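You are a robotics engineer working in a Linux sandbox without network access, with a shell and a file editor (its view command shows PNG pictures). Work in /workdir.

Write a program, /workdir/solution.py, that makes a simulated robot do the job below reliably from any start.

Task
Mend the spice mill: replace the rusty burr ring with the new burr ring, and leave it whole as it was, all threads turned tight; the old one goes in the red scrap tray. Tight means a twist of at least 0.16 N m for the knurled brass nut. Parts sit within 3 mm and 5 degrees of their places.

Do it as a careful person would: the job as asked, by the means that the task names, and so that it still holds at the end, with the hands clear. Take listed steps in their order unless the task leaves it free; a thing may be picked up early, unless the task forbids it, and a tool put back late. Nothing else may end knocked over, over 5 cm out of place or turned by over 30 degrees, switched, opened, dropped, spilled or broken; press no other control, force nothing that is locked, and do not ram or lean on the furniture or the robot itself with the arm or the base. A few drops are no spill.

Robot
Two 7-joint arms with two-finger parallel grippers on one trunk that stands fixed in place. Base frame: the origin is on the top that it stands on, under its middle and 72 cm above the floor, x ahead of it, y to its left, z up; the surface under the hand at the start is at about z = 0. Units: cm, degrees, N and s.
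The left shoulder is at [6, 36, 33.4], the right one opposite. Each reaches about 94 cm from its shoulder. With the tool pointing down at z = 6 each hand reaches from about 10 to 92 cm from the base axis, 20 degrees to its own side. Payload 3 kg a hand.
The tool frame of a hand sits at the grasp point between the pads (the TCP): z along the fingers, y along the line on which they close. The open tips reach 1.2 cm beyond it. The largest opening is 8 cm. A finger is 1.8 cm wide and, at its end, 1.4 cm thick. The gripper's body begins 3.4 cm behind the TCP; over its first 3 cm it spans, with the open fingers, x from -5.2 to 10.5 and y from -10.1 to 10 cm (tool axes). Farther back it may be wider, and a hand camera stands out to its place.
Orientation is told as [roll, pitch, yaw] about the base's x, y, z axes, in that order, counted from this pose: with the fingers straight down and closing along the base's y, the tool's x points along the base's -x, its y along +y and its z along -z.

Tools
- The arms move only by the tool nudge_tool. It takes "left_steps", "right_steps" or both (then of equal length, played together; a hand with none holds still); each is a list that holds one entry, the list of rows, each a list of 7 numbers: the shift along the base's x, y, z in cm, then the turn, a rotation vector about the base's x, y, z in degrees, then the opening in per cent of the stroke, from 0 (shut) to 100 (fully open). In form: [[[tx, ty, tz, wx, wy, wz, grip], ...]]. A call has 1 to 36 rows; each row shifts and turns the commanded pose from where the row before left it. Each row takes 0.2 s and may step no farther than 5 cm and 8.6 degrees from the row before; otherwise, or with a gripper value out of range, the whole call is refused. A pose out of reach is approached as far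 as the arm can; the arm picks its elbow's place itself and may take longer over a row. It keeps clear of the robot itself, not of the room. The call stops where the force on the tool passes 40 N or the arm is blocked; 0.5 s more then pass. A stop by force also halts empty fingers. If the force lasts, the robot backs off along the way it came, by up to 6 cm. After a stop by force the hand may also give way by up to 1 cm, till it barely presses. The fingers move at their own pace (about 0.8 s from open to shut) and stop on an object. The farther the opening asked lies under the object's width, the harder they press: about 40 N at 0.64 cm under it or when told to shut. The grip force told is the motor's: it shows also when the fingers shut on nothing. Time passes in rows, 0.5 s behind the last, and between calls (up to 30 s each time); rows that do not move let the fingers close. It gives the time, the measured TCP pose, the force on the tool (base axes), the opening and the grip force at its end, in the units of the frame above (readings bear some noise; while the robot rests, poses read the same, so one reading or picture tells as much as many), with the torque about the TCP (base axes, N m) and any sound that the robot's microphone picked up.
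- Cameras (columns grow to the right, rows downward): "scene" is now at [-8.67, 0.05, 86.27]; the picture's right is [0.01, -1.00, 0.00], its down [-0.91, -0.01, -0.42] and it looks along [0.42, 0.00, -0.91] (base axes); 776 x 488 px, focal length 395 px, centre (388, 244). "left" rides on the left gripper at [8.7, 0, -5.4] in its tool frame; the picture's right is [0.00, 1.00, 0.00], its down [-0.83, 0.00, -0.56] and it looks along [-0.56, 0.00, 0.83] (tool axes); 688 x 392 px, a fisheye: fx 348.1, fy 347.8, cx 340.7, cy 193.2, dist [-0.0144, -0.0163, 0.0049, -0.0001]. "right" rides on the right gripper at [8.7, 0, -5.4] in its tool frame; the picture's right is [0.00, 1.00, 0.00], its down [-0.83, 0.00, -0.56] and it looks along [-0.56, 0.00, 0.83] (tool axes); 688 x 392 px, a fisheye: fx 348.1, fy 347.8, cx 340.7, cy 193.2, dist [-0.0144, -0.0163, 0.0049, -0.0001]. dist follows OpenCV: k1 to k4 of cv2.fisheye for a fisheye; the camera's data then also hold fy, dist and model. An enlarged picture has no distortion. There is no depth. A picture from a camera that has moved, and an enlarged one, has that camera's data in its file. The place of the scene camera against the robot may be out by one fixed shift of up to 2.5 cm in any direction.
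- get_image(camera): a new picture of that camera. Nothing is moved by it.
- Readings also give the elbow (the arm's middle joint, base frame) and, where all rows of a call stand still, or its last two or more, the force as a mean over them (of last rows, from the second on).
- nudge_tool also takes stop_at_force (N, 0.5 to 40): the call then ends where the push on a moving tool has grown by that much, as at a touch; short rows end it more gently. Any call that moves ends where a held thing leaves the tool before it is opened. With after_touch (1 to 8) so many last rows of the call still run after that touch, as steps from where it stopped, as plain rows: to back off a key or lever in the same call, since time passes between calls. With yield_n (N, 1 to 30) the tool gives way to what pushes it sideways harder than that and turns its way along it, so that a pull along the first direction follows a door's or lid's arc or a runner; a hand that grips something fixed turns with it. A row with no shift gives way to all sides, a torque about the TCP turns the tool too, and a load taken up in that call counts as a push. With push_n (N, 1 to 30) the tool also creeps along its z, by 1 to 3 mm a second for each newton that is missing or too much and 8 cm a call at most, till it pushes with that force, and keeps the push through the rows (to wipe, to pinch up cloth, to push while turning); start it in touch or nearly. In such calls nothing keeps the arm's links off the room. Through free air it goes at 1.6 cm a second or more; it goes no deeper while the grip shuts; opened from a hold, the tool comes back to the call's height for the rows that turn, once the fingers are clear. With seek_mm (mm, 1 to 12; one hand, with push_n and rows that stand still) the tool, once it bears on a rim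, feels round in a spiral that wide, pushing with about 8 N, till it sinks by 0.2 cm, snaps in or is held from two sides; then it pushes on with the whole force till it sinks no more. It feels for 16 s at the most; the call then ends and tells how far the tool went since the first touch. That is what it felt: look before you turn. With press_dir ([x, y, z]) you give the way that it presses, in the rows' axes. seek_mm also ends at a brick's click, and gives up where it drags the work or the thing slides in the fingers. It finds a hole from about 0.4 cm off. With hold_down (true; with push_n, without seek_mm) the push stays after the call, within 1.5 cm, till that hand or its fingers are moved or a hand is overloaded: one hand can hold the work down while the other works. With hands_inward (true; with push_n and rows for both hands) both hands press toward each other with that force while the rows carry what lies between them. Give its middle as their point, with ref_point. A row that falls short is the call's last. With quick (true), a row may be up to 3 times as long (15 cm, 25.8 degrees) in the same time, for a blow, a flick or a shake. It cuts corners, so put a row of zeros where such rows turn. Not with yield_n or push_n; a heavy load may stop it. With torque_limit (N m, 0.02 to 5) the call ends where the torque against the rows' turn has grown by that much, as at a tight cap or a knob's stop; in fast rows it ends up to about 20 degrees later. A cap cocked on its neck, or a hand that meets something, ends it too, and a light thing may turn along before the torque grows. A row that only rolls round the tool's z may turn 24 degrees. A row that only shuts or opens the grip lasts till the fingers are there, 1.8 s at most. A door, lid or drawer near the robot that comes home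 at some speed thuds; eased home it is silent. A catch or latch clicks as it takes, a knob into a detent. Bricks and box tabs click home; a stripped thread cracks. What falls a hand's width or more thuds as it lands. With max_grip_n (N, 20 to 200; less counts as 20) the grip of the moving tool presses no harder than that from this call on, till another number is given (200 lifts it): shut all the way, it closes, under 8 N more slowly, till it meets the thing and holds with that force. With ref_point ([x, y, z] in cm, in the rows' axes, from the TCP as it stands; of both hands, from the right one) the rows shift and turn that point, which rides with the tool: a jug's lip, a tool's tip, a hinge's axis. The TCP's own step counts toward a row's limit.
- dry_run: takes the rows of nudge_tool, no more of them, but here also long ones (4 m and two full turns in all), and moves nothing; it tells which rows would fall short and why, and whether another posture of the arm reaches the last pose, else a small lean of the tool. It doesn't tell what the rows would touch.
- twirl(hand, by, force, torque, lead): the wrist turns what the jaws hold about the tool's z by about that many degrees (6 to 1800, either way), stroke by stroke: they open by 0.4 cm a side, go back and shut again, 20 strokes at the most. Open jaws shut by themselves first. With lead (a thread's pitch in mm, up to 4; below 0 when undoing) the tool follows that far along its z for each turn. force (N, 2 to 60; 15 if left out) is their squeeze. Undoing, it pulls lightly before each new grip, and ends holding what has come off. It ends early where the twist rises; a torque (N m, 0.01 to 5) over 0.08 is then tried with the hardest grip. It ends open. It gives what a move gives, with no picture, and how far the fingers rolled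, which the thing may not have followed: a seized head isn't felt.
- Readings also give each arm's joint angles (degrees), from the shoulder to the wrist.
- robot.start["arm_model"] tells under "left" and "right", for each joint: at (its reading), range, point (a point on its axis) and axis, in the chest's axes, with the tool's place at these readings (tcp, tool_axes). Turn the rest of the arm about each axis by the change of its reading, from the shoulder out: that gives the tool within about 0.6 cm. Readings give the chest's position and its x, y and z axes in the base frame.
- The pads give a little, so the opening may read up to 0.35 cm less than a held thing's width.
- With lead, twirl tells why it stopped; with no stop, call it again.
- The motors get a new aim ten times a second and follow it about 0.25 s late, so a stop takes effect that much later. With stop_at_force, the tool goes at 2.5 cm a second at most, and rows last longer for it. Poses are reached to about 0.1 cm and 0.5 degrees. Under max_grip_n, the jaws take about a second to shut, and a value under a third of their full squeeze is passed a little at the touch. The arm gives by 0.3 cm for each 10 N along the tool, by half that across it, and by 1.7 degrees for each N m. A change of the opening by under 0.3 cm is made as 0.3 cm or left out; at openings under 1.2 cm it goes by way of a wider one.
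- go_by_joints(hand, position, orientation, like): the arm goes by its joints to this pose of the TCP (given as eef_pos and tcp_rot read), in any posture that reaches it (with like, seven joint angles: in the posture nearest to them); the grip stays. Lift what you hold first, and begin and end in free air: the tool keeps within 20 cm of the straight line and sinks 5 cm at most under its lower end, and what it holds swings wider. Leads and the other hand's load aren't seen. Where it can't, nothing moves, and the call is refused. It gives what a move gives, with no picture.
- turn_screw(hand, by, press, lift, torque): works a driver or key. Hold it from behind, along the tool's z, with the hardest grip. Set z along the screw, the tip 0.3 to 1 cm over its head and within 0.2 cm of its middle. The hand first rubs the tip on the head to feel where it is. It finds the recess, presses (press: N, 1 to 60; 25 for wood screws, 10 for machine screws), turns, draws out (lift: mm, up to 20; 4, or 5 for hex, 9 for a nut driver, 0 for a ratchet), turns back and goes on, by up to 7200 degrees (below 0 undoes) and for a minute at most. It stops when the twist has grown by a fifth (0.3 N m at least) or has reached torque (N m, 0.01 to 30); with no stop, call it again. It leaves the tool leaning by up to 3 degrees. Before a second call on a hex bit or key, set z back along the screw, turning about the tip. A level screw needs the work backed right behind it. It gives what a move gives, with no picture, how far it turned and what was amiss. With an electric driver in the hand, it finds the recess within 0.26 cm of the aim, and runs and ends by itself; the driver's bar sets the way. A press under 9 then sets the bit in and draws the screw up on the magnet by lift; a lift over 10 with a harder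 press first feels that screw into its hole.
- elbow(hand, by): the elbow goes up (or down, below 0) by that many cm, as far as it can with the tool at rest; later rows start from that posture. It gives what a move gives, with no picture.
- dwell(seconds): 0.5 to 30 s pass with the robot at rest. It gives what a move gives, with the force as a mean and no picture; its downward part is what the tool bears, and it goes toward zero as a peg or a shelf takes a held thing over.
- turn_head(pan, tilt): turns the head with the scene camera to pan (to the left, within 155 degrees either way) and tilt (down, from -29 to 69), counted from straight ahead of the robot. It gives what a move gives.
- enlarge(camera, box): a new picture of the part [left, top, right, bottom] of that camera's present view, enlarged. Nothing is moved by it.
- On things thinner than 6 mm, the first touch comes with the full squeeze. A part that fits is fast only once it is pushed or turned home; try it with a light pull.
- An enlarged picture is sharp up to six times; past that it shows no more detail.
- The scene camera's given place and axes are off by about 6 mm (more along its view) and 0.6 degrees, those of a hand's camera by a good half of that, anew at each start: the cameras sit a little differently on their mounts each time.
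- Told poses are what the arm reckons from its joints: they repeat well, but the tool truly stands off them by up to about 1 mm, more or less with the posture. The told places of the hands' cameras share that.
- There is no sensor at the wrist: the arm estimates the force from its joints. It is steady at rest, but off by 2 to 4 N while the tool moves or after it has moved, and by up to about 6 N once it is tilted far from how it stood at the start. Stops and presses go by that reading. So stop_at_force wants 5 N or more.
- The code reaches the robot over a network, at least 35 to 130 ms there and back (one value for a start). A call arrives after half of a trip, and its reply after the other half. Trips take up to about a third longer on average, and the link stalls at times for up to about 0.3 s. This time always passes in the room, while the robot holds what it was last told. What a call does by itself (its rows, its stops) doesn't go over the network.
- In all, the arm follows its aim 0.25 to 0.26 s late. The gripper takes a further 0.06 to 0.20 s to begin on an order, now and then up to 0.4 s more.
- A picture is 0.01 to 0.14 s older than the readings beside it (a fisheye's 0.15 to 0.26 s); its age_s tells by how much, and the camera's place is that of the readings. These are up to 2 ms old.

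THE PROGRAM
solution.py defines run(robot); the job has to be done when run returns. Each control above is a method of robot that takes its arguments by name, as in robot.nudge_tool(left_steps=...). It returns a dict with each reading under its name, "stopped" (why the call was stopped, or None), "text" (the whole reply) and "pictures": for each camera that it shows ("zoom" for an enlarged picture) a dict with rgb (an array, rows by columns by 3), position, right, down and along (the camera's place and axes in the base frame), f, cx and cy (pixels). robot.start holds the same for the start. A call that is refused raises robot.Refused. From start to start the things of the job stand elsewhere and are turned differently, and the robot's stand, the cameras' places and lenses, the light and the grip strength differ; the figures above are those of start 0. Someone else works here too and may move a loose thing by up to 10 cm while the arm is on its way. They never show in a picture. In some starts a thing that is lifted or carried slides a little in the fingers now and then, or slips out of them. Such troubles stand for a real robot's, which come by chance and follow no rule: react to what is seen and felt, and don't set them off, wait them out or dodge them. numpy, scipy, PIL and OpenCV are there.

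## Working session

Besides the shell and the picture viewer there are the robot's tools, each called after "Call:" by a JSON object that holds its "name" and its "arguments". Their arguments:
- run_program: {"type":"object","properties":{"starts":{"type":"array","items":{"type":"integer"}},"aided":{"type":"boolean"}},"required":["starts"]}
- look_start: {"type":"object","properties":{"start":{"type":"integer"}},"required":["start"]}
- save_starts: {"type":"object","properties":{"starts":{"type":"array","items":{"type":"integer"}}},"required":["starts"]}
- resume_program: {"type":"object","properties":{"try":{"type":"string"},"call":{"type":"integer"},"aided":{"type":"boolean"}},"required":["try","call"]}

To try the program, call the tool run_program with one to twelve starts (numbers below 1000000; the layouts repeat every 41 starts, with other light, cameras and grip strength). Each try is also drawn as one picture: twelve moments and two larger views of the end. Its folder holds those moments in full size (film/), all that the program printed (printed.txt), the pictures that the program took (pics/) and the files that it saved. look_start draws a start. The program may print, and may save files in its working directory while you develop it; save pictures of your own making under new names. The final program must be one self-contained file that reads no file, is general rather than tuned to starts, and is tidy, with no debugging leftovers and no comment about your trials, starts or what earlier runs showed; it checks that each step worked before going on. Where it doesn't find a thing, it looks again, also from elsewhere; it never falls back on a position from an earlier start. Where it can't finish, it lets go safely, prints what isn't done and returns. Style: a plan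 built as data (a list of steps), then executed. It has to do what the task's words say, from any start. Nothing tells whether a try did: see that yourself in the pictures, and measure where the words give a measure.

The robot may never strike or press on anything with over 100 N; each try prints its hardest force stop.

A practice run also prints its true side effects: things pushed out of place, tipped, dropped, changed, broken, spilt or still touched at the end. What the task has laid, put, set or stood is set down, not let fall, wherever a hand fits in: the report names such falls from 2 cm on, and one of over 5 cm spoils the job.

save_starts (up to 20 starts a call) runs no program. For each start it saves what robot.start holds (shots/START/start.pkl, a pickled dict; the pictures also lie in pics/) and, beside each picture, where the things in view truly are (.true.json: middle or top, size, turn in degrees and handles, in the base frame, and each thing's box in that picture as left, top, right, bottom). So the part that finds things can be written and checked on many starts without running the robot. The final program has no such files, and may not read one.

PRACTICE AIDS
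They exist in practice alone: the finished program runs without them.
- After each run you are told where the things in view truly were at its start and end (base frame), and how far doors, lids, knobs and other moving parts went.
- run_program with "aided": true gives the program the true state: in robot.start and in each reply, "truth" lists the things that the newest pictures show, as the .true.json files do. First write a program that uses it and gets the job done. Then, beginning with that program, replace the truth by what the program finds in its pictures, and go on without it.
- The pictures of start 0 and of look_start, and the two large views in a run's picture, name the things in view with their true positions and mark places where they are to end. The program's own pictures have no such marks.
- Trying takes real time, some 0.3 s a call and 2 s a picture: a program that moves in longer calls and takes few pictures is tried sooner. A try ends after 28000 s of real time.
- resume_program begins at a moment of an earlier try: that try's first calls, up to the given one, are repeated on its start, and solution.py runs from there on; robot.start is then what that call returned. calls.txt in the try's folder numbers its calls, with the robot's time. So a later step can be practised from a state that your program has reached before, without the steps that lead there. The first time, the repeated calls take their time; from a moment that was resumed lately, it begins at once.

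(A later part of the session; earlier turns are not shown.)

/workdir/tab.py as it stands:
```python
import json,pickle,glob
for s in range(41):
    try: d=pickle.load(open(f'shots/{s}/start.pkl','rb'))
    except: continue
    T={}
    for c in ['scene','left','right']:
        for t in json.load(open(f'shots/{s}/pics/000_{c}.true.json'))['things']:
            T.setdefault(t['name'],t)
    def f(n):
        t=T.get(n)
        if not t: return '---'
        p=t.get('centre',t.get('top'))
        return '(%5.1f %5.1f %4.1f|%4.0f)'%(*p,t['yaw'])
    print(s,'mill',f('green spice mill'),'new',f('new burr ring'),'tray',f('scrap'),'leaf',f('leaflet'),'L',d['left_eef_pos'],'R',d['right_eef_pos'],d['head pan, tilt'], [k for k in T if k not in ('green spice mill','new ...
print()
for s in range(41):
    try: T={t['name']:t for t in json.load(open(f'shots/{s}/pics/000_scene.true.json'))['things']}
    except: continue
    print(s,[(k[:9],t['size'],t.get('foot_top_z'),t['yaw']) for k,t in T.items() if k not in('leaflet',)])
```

View /workdir/pics/a.png

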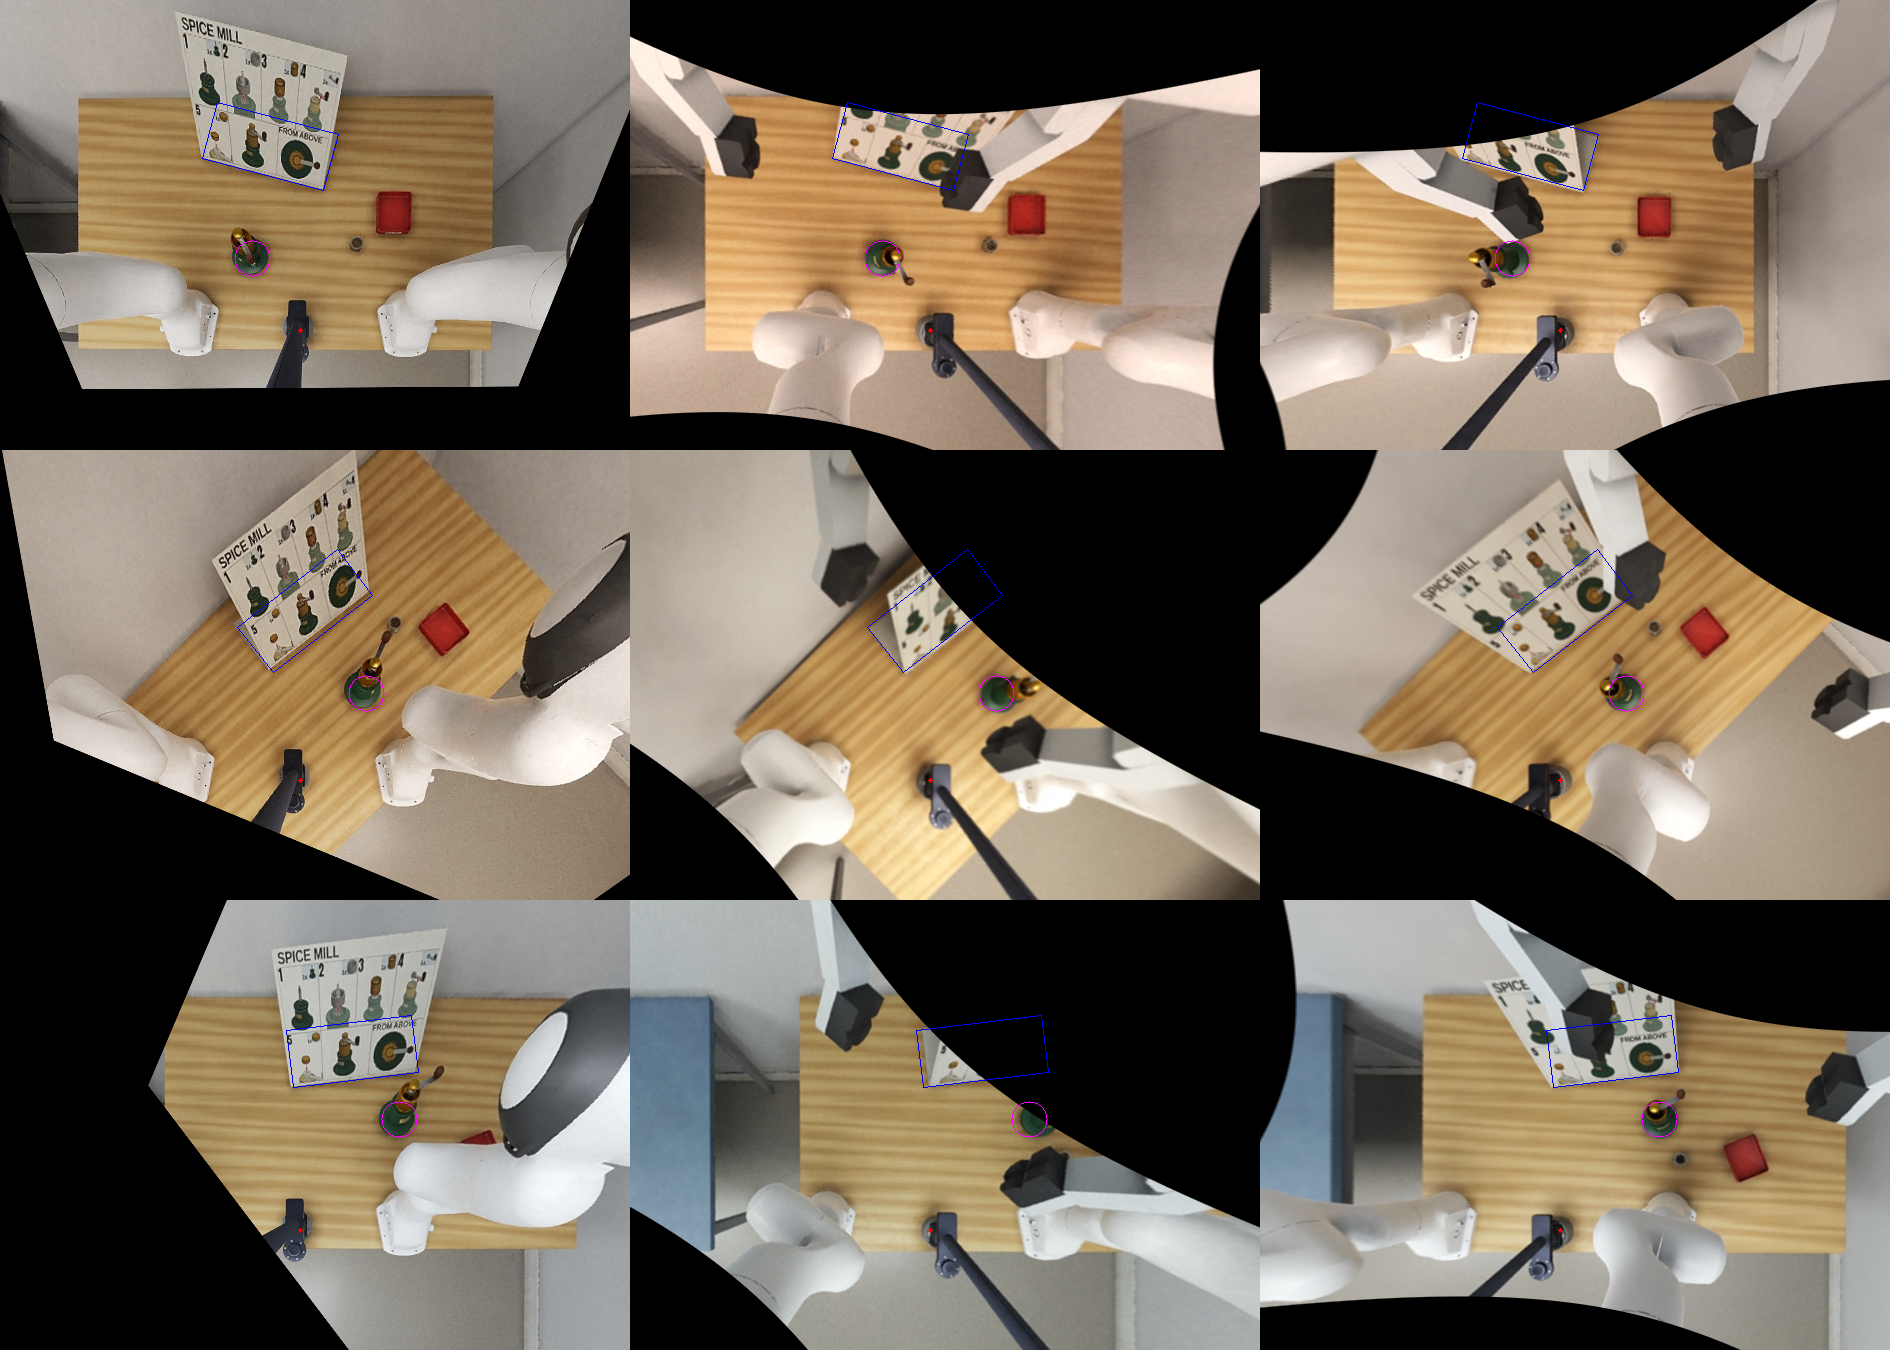

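View /workdir/pics/b.png

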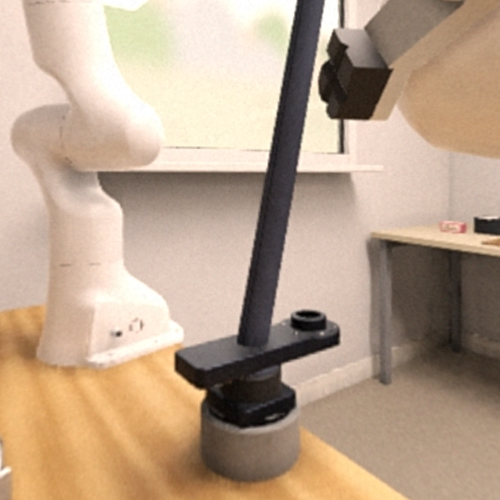

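```bash
cd /workdir && ls && cat lib.py && cat body.py && python tab.py | head -60
```

```text
body.py
lib.py
mont.py
pics
rect.py
runs
shots
solution.py
start0
t1.py
t2.py
tab.py
tri.py
import numpy as np, pickle
from scipy.spatial.transform import Rotation as Rot
R0=np.diag([-1.,1.,-1.])
def RPY(r,p,y): return Rot.from_euler('xyz',[r,p,y],degrees=True).as_matrix()@R0
def toRPY(R): return Rot.from_matrix(R@R0).as_euler('xyz',degrees=True)
def Rz(a): return Rot.from_euler('z',a,degrees=True).as_matrix()
class B:
    def __init__(s,robot):
        s.r=robot; s.last=robot.start; s.grip={h:min(100,robot.start[h+'_finger_gap']/8*100) for h in('left','right')}; s.truth=robot.start.get('truth')
    def upd(s,r):
        if 'left_eef_pos' in r: s.last=r
        if r.get('truth'): s.truth=r['truth']
        return r
    def pose(s,h): return np.array(s.last[h+'_eef_pos'],float),RPY(*s.last[h+'_tcp_rot'])
    def show(s,h,tag=''):
        r=s.last; print(tag,'t',r['time'],h,r[h+'_eef_pos'],r[h+'_tcp_rot'],'F',r[h+'_contact_force'],'M',r[h+'_moment'],'gap',r[h+'_finger_gap'],r[h+'_grasp_force'],'q',r[h+'_joint angles'],'stop',r['stopped'], [ (k,v) for k,v in r.items() if 'sound' in k])
    def rows(s,h,rows,**k):
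        return s.upd(s.r.nudge_tool(**{h+'_steps':[[[float(v) for v in x] for x in rows]]},**k))
    def go(s,h,p=None,R=None,grip=None,step=4.,ang=8.,**k):
        p0,R_=s.pose(h)
        p=p0 if p is None else np.array(p,float); R=R_ if R is None else R
        if grip is not None: s.grip[h]=grip
        d=p-p0; w=Rot.from_matrix(R@R_.T).as_rotvec(degrees=True)
        sg=-1 if h=='right' else 1; sy=-36 if h=='right' else 36
        db=np.degrees(np.arctan2(p[1]-sy,p[0]-6)-np.arctan2(p0[1]-sy,p0[0]-6))
        q7=s.last[h+'_joint angles'][6]+sg*(w[2]-db)
        if (q7>119 or q7<-209) and abs(w[2])>20:
            w=w*(1-360/np.linalg.norm(w))
        n=int(max(1,np.ceil(np.linalg.norm(d)/step),np.ceil(np.linalg.norm(w)/ang)))
        rows=[list(d/n)+list(w/n)+[s.grip[h]]]*n
        for i in range(0,n,36):
            r=s.rows(h,rows[i:i+36],**k)
            if r['stopped']: break
        return r
    def rel(s,h,d,**k): return s.go(h,s.pose(h)[0]+np.array(d,float),**k)
    def jaw(s,h,g,**k):
        s.grip[h]=g; return s.rows(h,[[0]*6+[g]],**k)
    def T(s,n): return [t for t in s.truth if t['name']==n][0]
    def pic(s,c): return s.upd(s.r.get_image(camera=c))['pictures'][c]
    def zoom(s,c,box): return s.upd(s.r.enlarge(camera=c,box=[int(b) for b in box]))['pictures']['zoom']
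def proj(c,P):
    d=np.atleast_2d(P)-c['position']; x=d@c['right'];y=d@c['down'];z=d@c['along']
    if c.get('model')=='fisheye':
        r=np.hypot(x,y)+1e-12; th=np.arctan2(r,z); k=c['dist']; t=th*(1+k[0]*th**2+k[1]*th**4+k[2]*th**6+k[3]*th**8)
        return np.c_[c['cx']+c['f']*t*x/r,c['cy']+c['fy']*t*y/r]
    return np.c_[c['cx']+c['f']*x/z,c['cy']+c['f']*y/z]
def zat(b,cam,P,half,c=None):
    if c is None:
        if cam=='scene': c=b.r.start['pictures']['scene'] if 'pictures' in b.r.start and 'scene' in b.r.start['pictures'] else b.pic('scene')
        else:
            p,R=b.pose(cam); c=dict(position=p+R@[8.7,0,-5.4],right=R@[0,1,0],down=R@[-.8257,0,-.564],along=R@[-.564,0,.8257],f=348.1,fy=347.8,cx=340.7,cy=193.2,dist=[-0.0144,-0.0163,0.0049,-0.0001],model='fisheye')
    u=proj(c,np.array(P,float))[0]; W,H=(776,488) if cam=='scene' else (688,392)
    u=np.clip(u,half,[W-half,H-half])
    return b.zoom(cam,[u[0]-half,u[1]-half,u[0]+half,u[1]+half])
def tilted(az,th):
    "fingers lean towards azimuth az, camera on the upper side"
    return Rz(az+180)@RPY(0,th,0)
def campose(target,R,dist):
    return np.array(target,float)-R@(np.array([8.7,0,-5.4])+dist*np.array([-.564,0,.8257]))
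def tr(b,*names):
    print('   truth',[(t['name'][:9],t.get('centre'),t['yaw'],t.get('tilt'),t.get('foot_top_z')) for t in b.truth if any(n in t['name'] for n in names)])
def extra(r):
    print('   ',[l for l in r['text'].split('\n') if not l.startswith(('left_','right_','chest','head pan','time'))])
def fine(b,h,p,R,n=2,**k):
    for i in range(n): r=b.go(h,p,R,**k)
    return r
def over(b,h,P,half,dist=14,yaw=0,lean=0):
    R=Rz(yaw)@RPY(0,lean,0); p=campose(P,R,dist); b.go(h,p,R); return zat(b,h,P,half)
class Kin:
    def __init__(s,start,h):
        m=start['arm_model'][h]; s.at=np.array(m['at']); s.lo,s.hi=np.array(m['range']).T
        s.pt=np.array(m['point'])+np.array(start['chest position']); s.ax=np.array(m['axis']); s.ax/=np.linalg.norm(s.ax,axis=1)[:,None]
        s.tcp=np.array(m['tcp'])+np.array(start['chest position']); s.R=np.array(m['tool_axes']).T
        s.K=np.array([np.cross(np.eye(3),a) for a in s.ax])
    def fk(s,q):
        q=np.atleast_2d(q); a=np.radians(q-s.at); n=len(q); R=np.tile(np.eye(3),(n,1,1)); t=np.zeros((n,3)); P=[];A=[]
        for i in range(7):
            p=R@s.pt[i]+t; P.append(p); A.append(R@s.ax[i])
            R=R@(np.eye(3)+np.sin(a[:,i])[:,None,None]*s.K[i]+(1-np.cos(a[:,i]))[:,None,None]*(s.K[i]@s.K[i])); t=p-R@s.pt[i]
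        return R@s.tcp+t,R@s.R,np.stack(P,1),np.stack(A,1)
    def ik(s,p,R,q,it=60,pull=.0):
        q=np.atleast_2d(np.array(q,float)).copy(); mid=(s.lo+s.hi)/2; half=(s.hi-s.lo)/2
        for k in range(it):
            t,Rq,P,A=s.fk(q); e=np.c_[(p-t)/30,Rot.from_matrix(R@Rq.transpose(0,2,1)).as_rotvec()]
            J=np.concatenate([np.cross(A,t[:,None]-P)/30,A],2).transpose(0,2,1)
            Ji=J.transpose(0,2,1)@np.linalg.inv(J@J.transpose(0,2,1)+1e-3*np.eye(6))
            g=-pull*(k<it-10)*((q-mid)/half)**5
            d=(Ji@(e-(J@g[...,None])[...,0])[...,None])[...,0]+g
            d*=np.minimum(1,.4/(np.abs(d).max(1)+1e-9))[:,None]
            q=np.clip(q+np.degrees(d),s.lo+1,s.hi-1)
        return q,np.linalg.norm(e,axis=1)<2e-3
    def margin(s,q): return np.minimum(q-s.lo,s.hi-q).min(-1)
def gbj(b,h,p,R,q):
    return b.upd(b.r.go_by_joints(hand=h,position=[float(v) for v in p],orientation=[float(v) for v in toRPY(R)],like=[float(v) for v in q]))
def bestq(k,p,R,near=None):
    rng=np.random.default_rng(0); q0=rng.uniform(k.lo*.5,k.hi*.5,(40,7)); q0[:,3]=120;q0[:,5]=70;q0[:,2]=0
    q,ok=k.ik(np.array(p,float),R,q0,pull=.3); q=q[ok]; el=k.fk(q)[2][:,3,2]
    return q[np.argmax(np.minimum(k.margin(q),25)+el*.5-.05*abs(q[:,2]))]
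def run(robot):
    b=B(robot); out={'start':{k:v for k,v in robot.start.items()}}
    for h in ('left','right'):
        k=Kin(robot.start,h); p,_=b.pose(h); d=p-k.pt[0]; bear=np.degrees(np.arctan2(d[1],d[0]))*k.ax[0][2]
        q=np.array([bear,-20,0,75,0,159,0.]); p,R,_,_=k.fk(q)
        r=gbj(b,h,p[0],R[0],q)
        if r['stopped']: b.show(h)
    out['pics']={c:b.pic(c) for c in ('scene','left','right')}; out['last']={k:v for k,v in b.last.items() if k!='pictures'}
    pickle.dump(out,open('survey.pkl','wb'))
0 mill ( 24.0  16.0  8.6|-154) new ( 28.0 -19.2  1.1| -64) tray ( 38.1 -31.4  0.4| -90) leaf ( 61.2   9.8 13.3|-105) L [45.46, 30.15, 41.34] R [62.13, -17.22, 41.32] [0.4, 65.3] []
1 mill ( 22.5  14.3  8.6|-151) new (  7.3   6.9  1.1|  94) tray ( 14.7 -12.7  0.4| 177) leaf ( 56.0  22.9 13.3| -89) L [44.55, 50.14, 37.59] R [48.51, -0.89, 40.17] [-11.0, 59.5] []
2 mill ( 18.3 -14.6  8.6| -42) new ( 32.2 -26.1  1.1| 154) tray ( 42.9 -38.9  0.4| -91) leaf ( 49.5  -0.9 13.3| -47) L [48.24, -4.99, 40.42] R [40.08, -45.64, 33.96] [-55.4, 67.1] ['red scrap tray']
3 mill ( 38.4 -19.3  8.6| -99) new ( 30.1  -8.3  1.1|  53) tray ( 57.1 -42.9  0.4| -48) leaf ( 49.7   6.0 13.3| -29) L [59.82, 0.07, 35.3] R [37.72, -39.75, 35.94] [-17.8, 57.4] ['red scrap tray']
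4 mill ( 29.0 -22.2  8.6| -24) new ( 50.1 -32.5  1.1| -77) tray ( 48.5 -48.8  0.4| -50) leaf ( 56.2  -1.8 13.3| -52) L [48.0, -7.19, 42.46] R [35.56, -54.13, 36.19] [-22.4, 59.7] ['red scrap tray']
5 mill ( 22.3  17.9  8.6|-120) new (  1.1   9.4  1.1|  26) tray ( 21.0 -12.1  0.4| 101) leaf ( 56.7  20.9 13.3| -78) L [39.95, 54.04, 37.41] R [48.26, 5.07, 43.82] [6.0, 71.3] []
6 mill ( 26.6  -8.2  8.6|  42) new ( 34.6 -31.7  1.1| -10) tray ( 52.9 -31.7  0.4|  37) leaf ( 53.0   0.4 13.3| -53) L [48.47, -2.2, 39.94] R [35.3, -42.48, 44.01] [-12.6, 61.3] []
7 mill ( 31.1  -8.9  8.6|-106) new ( 16.9 -20.4  1.1|  38) tray ( 44.9 -40.1  0.4| -79) leaf ( 54.6   0.1 13.3| -35) L [54.71, -2.3, 41.36] R [39.35, -37.54, 34.56] [-22.7, 61.3] ['red scrap tray']
8 mill ( 28.4 -14.3  8.6|-102) new ( 17.6 -28.4  1.1| 127) tray ( 34.4 -42.9  0.4|  69) leaf ( 57.7 -22.8 13.3| -86) L [47.78, -8.35, 42.69] R [36.63, -49.72, 42.58] [-49.2, 60.3] ['red scrap tray']
9 mill ( 35.4  32.3  8.6| -59) new ( 22.1  19.2  1.1| -22) tray ( 17.8  -7.1  0.4|  72) leaf ( 57.3  21.3 13.3| -96) L [39.55, 55.96, 44.2] R [52.23, 0.43, 36.88] [27.2, 65.3] []
10 mill ( 28.8 -14.5  8.6| -71) new ( 29.1 -37.1  1.1|-121) tray ( 27.2 -53.0  0.4| -87) leaf ( 57.3 -23.2 13.3| -85) L [54.95, -1.52, 37.63] R [32.08, -44.8, 39.39] [-37.1, 62.7] ['red scrap tray']
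11 mill ( 20.0   5.2  8.6| -68) new ( 20.8  17.7  1.1|-165) tray ( 12.4 -16.5  0.4| 138) leaf ( 51.6  23.7 13.3| -76) L [46.07, 34.44, 40.62] R [48.12, -6.16, 36.04] [-2.0, 70.2] []
12 mill ( 35.0 -12.6  8.6| -49) new ( 51.7 -27.2  1.1| -22) tray ( 45.6 -47.9  0.4| -10) leaf ( 51.8   5.3 13.3| -30) L [54.0, -8.0, 34.15] R [43.31, -51.91, 36.21] [-18.6, 59.0] ['red scrap tray']
13 mill ( 22.0 -14.7  8.6| -92) new ( 27.8 -28.4  1.1| 142) tray ( 43.8 -18.0  0.4| 137) leaf ( 55.6   3.5 13.3| -47) L [55.72, -3.53, 39.7] R [40.53, -54.59, 40.37] [-8.3, 66.0] ['red scrap tray']
14 mill ( 32.4  11.7  8.6| -91) new (  6.2  19.1  1.1|  -4) tray ( 12.3 -12.6  0.4| -67) leaf ( 53.0   1.7 13.3|-132) L [44.34, 37.43, 41.02] R [56.44, -1.13, 40.85] [-2.4, 67.7] []
15 mill ( 28.2  -2.7  8.6| -61) new ( 17.8 -27.2  1.1| 179) tray ( 39.1 -27.7  0.4| 120) leaf ( 51.9   2.0 13.3| -41) L [55.04, 3.52, 38.93] R [37.69, -35.6, 35.11] [-17.6, 60.4] ['red scrap tray']
16 mill ( 31.5 -20.8  8.6|   2) new ( 30.7 -37.4  1.1|  49) tray ( 45.0 -47.3  0.4| -57) leaf ( 48.7  -6.9 13.3| -41) L [47.77, -8.43, 42.52] R [30.84, -44.29, 35.84] [-26.7, 59.8] ['red scrap tray']
17 mill ( 25.7 -11.5  8.6| -73) new ( 36.3 -45.7  1.1| -51) tray ( 56.5 -41.5  0.4| -70) leaf ( 53.4  -0.8 13.3| -41) L [47.7, -8.86, 38.53] R [33.05, -44.86, 42.35] [-19.9, 60.6] []
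18 mill ( 35.6 -10.3  8.6| -72) new ( 15.3 -10.7  1.1| 131) tray ( 48.2 -39.7  0.4|  -8) leaf ( 51.3   3.8 13.3| -43) L [59.17, 1.27, 34.68] R [40.07, -48.46, 41.2] [-19.6, 62.3] ['red scrap tray']
19 mill ( 36.7 -33.2  8.6| -62) new ( 23.8 -40.1  1.1|-178) tray ( 24.3 -61.2  0.4| -68) leaf ( 59.5 -17.4 13.3| -83) L [55.36, -8.56, 33.64] R [34.55, -43.3, 38.3] [-52.8, 60.4] ['red scrap tray']
20 mill ( 18.2  16.6  8.6|-103) new ( 24.7  -9.0  1.1| -40) tray ( 33.7 -24.1  0.4| -71) leaf ( 56.0   1.2 13.3| -84) L [45.68, 44.67, 35.76] R [48.54, 0.33, 34.01] [2.6, 67.6] ['red scrap tray']
21 mill ( 35.3 -11.1  8.6| -22) new ( 20.3 -25.5  1.1|  85) tray ( 50.8 -34.5  0.4|  57) leaf ( 56.7   2.9 13.3| -42) L [48.53, -0.67, 41.12] R [46.81, -49.01, 33.94] [-8.5, 62.8] ['red scrap tray']
22 mill ( 26.7 -13.1  8.6|-126) new ( 34.9 -36.5  1.1|-104) tray ( 28.6 -65.4  0.4| -76) leaf ( 52.8 -17.9 13.3| -98) L [47.58, -9.35, 36.31] R [32.94, -48.76, 33.34] [-37.2, 59.0] ['red scrap tray']
23 mill ( 31.2 -13.8  8.6| -49) new ( 29.7 -33.9  1.1|  61) tray ( 42.8 -30.9  0.4|-133) leaf ( 50.9   2.4 13.3| -30) L [53.42, -1.72, 35.49] R [33.58, -43.73, 34.07] [-8.7, 56.8] ['red scrap tray']
24 mill ( 16.9  -5.2  8.6| -32) new ( 31.8 -18.5  1.1| 102) tray ( 48.5 -32.1  0.4| -29) leaf ( 56.2  -2.3 13.3| -56) L [48.5, -1.71, 36.82] R [40.81, -38.36, 37.14] [-24.6, 64.8] ['red scrap tray']
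25 mill ( 21.7 -27.4  8.6| -38) new ( 31.4 -19.1  1.1|  39) tray ( 57.3 -31.1  0.4| 154) leaf ( 43.5   4.6 13.3| -26) L [51.26, -8.82, 36.68] R [41.47, -42.88, 37.0] [-21.2, 60.6] ['red scrap tray']
26 mill ( 35.6 -18.0  8.6| -40) new ( 22.4 -11.3  1.1|  42) tray ( 48.1 -35.3  0.4|  86) leaf ( 48.7  -1.6 13.3| -52) L [48.24, -4.88, 36.79] R [38.63, -47.12, 38.66] [-30.5, 61.0] ['red scrap tray']
27 mill ( 23.2 -21.8  8.6|-135) new ( 37.0 -17.4  1.1|  43) tray ( 28.9 -42.0  0.4| -64) leaf ( 55.9 -19.3 13.3| -90) L [48.22, -5.36, 43.44] R [35.99, -52.7, 36.09] [-24.8, 64.5] ['red scrap tray']
28 mill ( 24.9 -25.8  8.6| -37) new ( 39.8 -29.8  1.1| 174) tray ( 52.5 -40.1  0.4| -33) leaf ( 55.0  -4.9 13.3| -39) L [51.63, -1.06, 36.37] R [42.56, -53.22, 40.87] [-26.8, 59.3] ['red scrap tray']
29 mill ( 33.3 -24.0  8.6| -97) new ( 15.0 -21.0  1.1| 126) tray ( 39.9 -44.6  0.4|  52) leaf ( 62.7 -23.0 13.3| -96) L [48.5, -2.98, 33.41] R [37.42, -55.82, 43.44] [-25.6, 62.7] ['red scrap tray']
30 mill ( 21.8 -23.8  8.6|   2) new ( 40.8 -12.9  1.1|  98) tray ( 61.1 -42.7  0.4| -78) leaf ( 52.5   4.6 13.3| -52) L [47.94, -7.18, 43.26] R [39.32, -48.61, 37.6] [-20.5, 59.4] ['red scrap tray']
31 mill ( 34.5 -15.3  8.6| -61) new ( 37.7 -35.3  1.1| -60) tray ( 43.0 -48.0  0.4|  -7) leaf ( 57.8   0.4 13.3| -44) L [57.08, -2.2, 33.43] R [38.33, -54.41, 35.98] [-19.0, 59.6] ['red scrap tray']
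32 mill ( 42.3 -24.3  8.6| -38) new ( 31.1 -17.1  1.1| -82) tray ( 54.4 -55.0  0.4| -26) leaf ( 63.3  -8.9 13.3| -57) L [48.51, -1.0, 38.87] R [33.21, -51.55, 34.3] [-25.2, 57.1] ['red scrap tray']
33 mill ( 26.1 -16.0  8.6|-119) new ( 25.8 -30.3  1.1| -21) tray ( 21.7 -57.3  0.4| -69) leaf ( 54.8 -13.8 13.3|-106) L [47.94, -7.37, 38.44] R [33.07, -50.82, 35.27] [-27.0, 61.2] ['red scrap tray']
34 mill ( 20.6  -9.8  8.6|  -3) new ( 31.4 -20.4  1.1|  71) tray ( 41.8 -45.8  0.4|-144) leaf ( 56.2   0.9 13.3| -36) L [48.09, -6.52, 36.42] R [31.23, -46.32, 39.92] [-15.9, 65.0] ['red scrap tray']
35 mill ( 18.1 -11.1  8.6| -48) new ( 32.2 -38.8  1.1| 115) tray ( 50.0 -43.6  0.4| -55) leaf ( 42.8  -1.8 13.3| -51) L [48.49, -1.26, 36.12] R [41.09, -45.07, 34.31] [-30.5, 62.4] ['red scrap tray']
36 mill ( 22.1 -21.7  8.6|  -1) new ( 41.3 -24.7  1.1|  70) tray ( 43.5 -48.6  0.4| -65) leaf ( 40.5   1.3 13.3| -41) L [51.55, -8.56, 39.5] R [38.99, -50.02, 37.13] [-37.7, 61.1] ['red scrap tray']
37 mill ( 18.2 -15.2  8.6| -71) new ( 34.4 -39.9  1.1| -67) tray ( 28.9 -64.8  0.4| -93) leaf ( 53.2 -32.3 13.3|-103) L [48.13, -5.68, 35.81] R [42.57, -50.56, 35.49] [-45.6, 58.9] ['red scrap tray']
38 mill ( 22.0  14.7  8.6|-112) new ( 39.1  19.2  1.1| 113) tray ( 23.3 -14.1  0.4|-129) leaf ( 59.6  26.1 13.3| -83) L [47.62, 43.65, 35.76] R [54.12, 7.08, 35.25] [-1.5, 67.0] []
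39 mill ( 21.3 -15.4  8.6| -95) new ( 44.2 -16.1  1.1|  82) tray ( 52.1 -34.6  0.4|  63) leaf ( 57.6   1.1 13.3| -44) L [48.42, -2.69, 40.41] R [34.75, -44.49, 33.8] [-22.8, 61.6] ['red scrap tray']

0 [('green spi', [12.0, 12.0, 17.3], [0.0, 17.3], -154.0), ('new burr ', [4.2, 4.9, 2.2], [0.0, 2.3], -64.0), ('brass hop', [5.8, 5.8, 5.3], [9.0, 14.3], -154.0), ('steel cra', [10.0, 2.6, 3.8], [14.8, 18.6], -154.0), ('knurled b', [2.8, 2.8, 1.9], [16.2, 18.1], -154.0), ('rusty bur', [4.2, 4.9, 2.2], [9.0, 11.3], -154.0), ('scrap', [10.4, 12.4], None, -90.0)]
1 [('green spi', [12.0, 12.0, 17.3], [0.0, 17.3], -151.0), ('new burr ', [4.2, 4.9, 2.2], [0.0, 2.3], 94.0), ('brass hop', [5.8, 5.8, 5.3], [9.0, 14.3], -151.0), ('steel cra', [10.0, 2.6, 3.8], [14.8, 18.6], -151.0), ('knurled b', [2.8, 2.8, 1.9], [16.2, 18.1], -151.0), ('rusty bur', [4.2, 4.9, 2.2], [9.0, 11.3], -151.0), ('scrap', [10.4, 12.4], None, 177.0)]
2 [('green spi', [12.0, 12.0, 17.3], [0.0, 17.3], -42.0), ('new burr ', [4.2, 4.9, 2.2], [0.0, 2.3], 154.0), ('brass hop', [5.8, 5.8, 5.3], [9.0, 14.3], -42.0), ('steel cra', [10.0, 2.6, 3.8], [14.8, 18.6], -42.0), ('knurled b', [2.8, 2.8, 1.9], [16.2, 18.1], -42.0), ('rusty bur', [4.2, 4.9, 2.2], [9.0, 11.3], -42.0), ('scrap', [10.4, 12.4], None, -91.0), ('red scrap', [11.0, 13.0, 2.5], [0.0, 2.5], -91.0)]
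3 [('green spi', [12.0, 12.0, 17.3], [0.0, 17.3], -99.0), ('new burr ', [4.2, 4.9, 2.2], [0.0, 2.3], 53.0), ('brass hop', [5.8, 5.8, 5.3], [9.0, 14.3], -99.0), ('steel cra', [10.0, 2.6, 3.8], [14.8, 18.6], -99.0), ('knurled b', [2.8, 2.8, 1.9], [16.2, 18.1], -99.0), ('rusty bur', [4.2, 4.9, 2.2], [9.0, 11.3], -99.0), ('scrap', [10.4, 12.4], None, -48.0), ('red scrap', [11.0, 13.0, 2.5], [0.0, 2.5], -48.0)]
4 [('green spi', [12.0, 12.0, 17.3], [0.0, 17.3], -24.0), ('new burr ', [4.2, 4.9, 2.2], [0.0, 2.3], -77.0), ('brass hop', [5.8, 5.8, 5.3], [9.0, 14.3], -24.0), ('steel cra', [10.0, 2.6, 3.8], [14.8, 18.6], -24.0), ('knurled b', [2.8, 2.8, 1.9], [16.2, 18.1], -24.0), ('rusty bur', [4.2, 4.9, 2.2], [9.0, 11.3], -24.0), ('scrap', [10.4, 12.4], None, -50.0), ('red scrap', [11.0, 13.0, 2.5], [0.0, 2.5], -50.0)]
5 [('green spi', [12.0, 12.0, 17.3], [0.0, 17.3], -120.0), ('new burr ', [4.2, 4.9, 2.2], [0.0, 2.3], 26.0), ('brass hop', [5.8, 5.8, 5.3], [9.0, 14.3], -120.0), ('steel cra', [10.0, 2.6, 3.8], [14.8, 18.6], -120.0), ('knurled b', [2.8, 2.8, 1.9], [16.2, 18.1], -120.0), ('rusty bur', [4.2, 4.9, 2.2], [9.0, 11.3], -120.0), ('scrap', [10.4, 12.4], None, 101.0)]
6 [('green spi', [12.0, 12.0, 17.3], [0.0, 17.3], 42.0), ('new burr ', [4.2, 4.9, 2.2], [0.0, 2.3], -10.0), ('brass hop', [5.8, 5.8, 5.3], [9.0, 14.3], 42.0), ('steel cra', [10.0, 2.6, 3.8], [14.8, 18.6], 42.0), ('knurled b', [2.8, 2.8, 1.9], [16.2, 18.1], 42.0), ('rusty bur', [4.2, 4.9, 2.2], [9.0, 11.3], 42.0), ('scrap', [10.4, 12.4], None, 37.0)]
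7 [('green spi', [12.0, 12.0, 17.3], [0.0, 17.3], -106.0), ('new burr ', [4.2, 4.9, 2.2], [0.0, 2.3], 38.0), ('brass hop', [5.8, 5.8, 5.3], [9.0, 14.3], -106.0), ('steel cra', [10.0, 2.6, 3.8], [14.8, 18.6], -106.0), ('knurled b', [2.8, 2.8, 1.9], [16.2, 18.1], -106.0), ('rusty bur', [4.2, 4.9, 2.2], [9.0, 11.3], -106.0), ('scrap', [10.4, 12.4], None, -79.0), ('red scrap', [11.0, 13.0, 2.5], [0.0, 2.5], -79.0)]
8 [('green spi', [12.0, 12.0, 17.3], [0.0, 17.3], -102.0), ('new burr ', [4.2, 4.9, 2.2], [0.0, 2.3], 127.0), ('brass hop', [5.8, 5.8, 5.3], [9.0, 14.3], -102.0), ('steel cra', [10.0, 2.6, 3.8], [14.8, 18.6], -102.0), ('knurled b', [2.8, 2.8, 1.9], [16.2, 18.1], -102.0), ('rusty bur', [4.2, 4.9, 2.2], [9.0, 11.3], -102.0), ('scrap', [10.4, 12.4], None, 69.0), ('red scrap', [11.0, 13.0, 2.5], [0.0, 2.5], 69.0)]
9 [('green spi', [12.0, 12.0, 17.3], [0.0, 17.3], -59.0), ('new burr ', [4.2, 4.9, 2.2], [0.0, 2.3], -22.0), ('brass hop', [5.8, 5.8, 5.3], [9.0, 14.3], -59.0), ('steel cra', [10.0, 2.6, 3.8], [14.8, 18.6], -59.0), ('knurled b', [2.8, 2.8, 1.9], [16.2, 18.1], -59.0), ('rusty bur', [4.2, 4.9, 2.2], [9.0, 11.3], -59.0), ('scrap', [10.4, 12.4], None, 72.0)]
10 [('green spi', [12.0, 12.0, 17.3], [0.0, 17.3], -71.0), ('new burr ', [4.2, 4.9, 2.2], [0.0, 2.3], -121.0), ('brass hop', [5.8, 5.8, 5.3], [9.0, 14.3], -71.0), ('steel cra', [10.0, 2.6, 3.8], [14.8, 18.6], -71.0), ('knurled b', [2.8, 2.8, 1.9], [16.2, 18.1], -71.0), ('rusty bur', [4.2, 4.9, 2.2], [9.0, 11.3], -71.0), ('scrap', [10.4, 12.4], None, -87.0), ('red scrap', [11.0, 13.0, 2.5], [0.0, 2.5], -87.0)]
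11 [('green spi', [12.0, 12.0, 17.3], [0.0, 17.3], -68.0), ('new burr ', [4.2, 4.9, 2.2], [0.0, 2.3], -165.0), ('brass hop', [5.8, 5.8, 5.3], [9.0, 14.3], -68.0), ('steel cra', [10.0, 2.6, 3.8], [14.8, 18.6], -68.0), ('knurled b', [2.8, 2.8, 1.9], [16.2, 18.1], -68.0), ('rusty bur', [4.2, 4.9, 2.2], [9.0, 11.3], -68.0), ('scrap', [10.4, 12.4], None, 138.0)]
12 [('green spi', [12.0, 12.0, 17.3], [0.0, 17.3], -49.0), ('new burr ', [4.2, 4.9, 2.2], [0.0, 2.3], -22.0), ('brass hop', [5.8, 5.8, 5.3], [9.0, 14.3], -49.0), ('steel cra', [10.0, 2.6, 3.8], [14.8, 18.6], -49.0), ('knurled b', [2.8, 2.8, 1.9], [16.2, 18.1], -49.0), ('rusty bur', [4.2, 4.9, 2.2], [9.0, 11.3], -49.0), ('scrap', [10.4, 12.4], None, -10.0), ('red scrap', [11.0, 13.0, 2.5], [0.0, 2.5], -10.0)]
13 [('green spi', [12.0, 12.0, 17.3], [0.0, 17.3], -92.0), ('new burr ', [4.2, 4.9, 2.2], [0.0, 2.3], 142.0), ('brass hop', [5.8, 5.8, 5.3], [9.0, 14.3], -92.0), ('steel cra', [10.0, 2.6, 3.8], [14.8, 18.6], -92.0), ('knurled b', [2.8, 2.8, 1.9], [16.2, 18.1], -92.0), ('rusty bur', [4.2, 4.9, 2.2], [9.0, 11.3], -92.0), ('scrap', [10.4, 12.4], None, 137.0), ('red scrap', [11.0, 13.0, 2.5], [0.0, 2.5], 137.0)]
14 [('green spi', [12.0, 12.0, 17.3], [0.0, 17.3], -91.0), ('new burr ', [4.2, 4.9, 2.2], [0.0, 2.3], -4.0), ('brass hop', [5.8, 5.8, 5.3], [9.0, 14.3], -91.0), ('steel cra', [10.0, 2.6, 3.8], [14.8, 18.6], -91.0), ('knurled b', [2.8, 2.8, 1.9], [16.2, 18.1], -91.0), ('rusty bur', [4.2, 4.9, 2.2], [9.0, 11.3], -91.0), ('scrap', [10.4, 12.4], None, -67.0)]
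15 [('green spi', [12.0, 12.0, 17.3], [0.0, 17.3], -61.0), ('new burr ', [4.2, 4.9, 2.2], [0.0, 2.3], 179.0), ('brass hop', [5.8, 5.8, 5.3], [9.0, 14.3], -61.0), ('steel cra', [10.0, 2.6, 3.8], [14.8, 18.6], -61.0), ('knurled b', [2.8, 2.8, 1.9], [16.2, 18.1], -61.0), ('rusty bur', [4.2, 4.9, 2.2], [9.0, 11.3], -61.0), ('scrap', [10.4, 12.4], None, 120.0), ('red scrap', [11.0, 13.0, 2.5], [0.0, 2.5], 120.0)]
16 [('green spi', [12.0, 12.0, 17.3], [0.0, 17.3], 2.0), ('new burr ', [4.2, 4.9, 2.2], [0.0, 2.3], 49.0), ('brass hop', [5.8, 5.8, 5.3], [9.0, 14.3], 2.0), ('steel cra', [10.0, 2.6, 3.8], [14.8, 18.6], 2.0), ('knurled b', [2.8, 2.8, 1.9], [16.2, 18.1], 2.0), ('rusty bur', [4.2, 4.9, 2.2], [9.0, 11.3], 2.0), ('scrap', [10.4, 12.4], None, -57.0), ('red scrap', [11.0, 13.0, 2.5], [0.0, 2.5], -57.0)]
17 [('green spi', [12.0, 12.0, 17.3], [0.0, 17.3], -73.0), ('new burr ', [4.2, 4.9, 2.2], [0.0, 2.3], -51.0), ('brass hop', [5.8, 5.8, 5.3], [9.0, 14.3], -73.0), ('steel cra', [10.0, 2.6, 3.8], [14.8, 18.6], -73.0), ('knurled b', [2.8, 2.8, 1.9], [16.2, 18.1], -73.0), ('rusty bur', [4.2, 4.9, 2.2], [9.0, 11.3], -73.0), ('scrap', [10.4, 12.4], None, -70.0)]
18 [('green spi', [12.0, 12.0, 17.3], [0.0, 17.3], -72.0), ('new burr ', [4.2, 4.9, 2.2], [0.0, 2.3], 131.0), ('brass hop', [5.8, 5.8, 5.3], [9.0, 14.3], -72.0), ('steel cra', [10.0, 2.6, 3.8], [14.8, 18.6], -72.0), ('knurled b', [2.8, 2.8, 1.9], [16.2, 18.1], -72.0), ('rusty bur', [4.2, 4.9, 2.2], [9.0, 11.3], -72.0), ('scrap', [10.4, 12.4], None, -8.0), ('red scrap', [11.0, 13.0, 2.5], [0.0, 2.5], -8.0)]
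```

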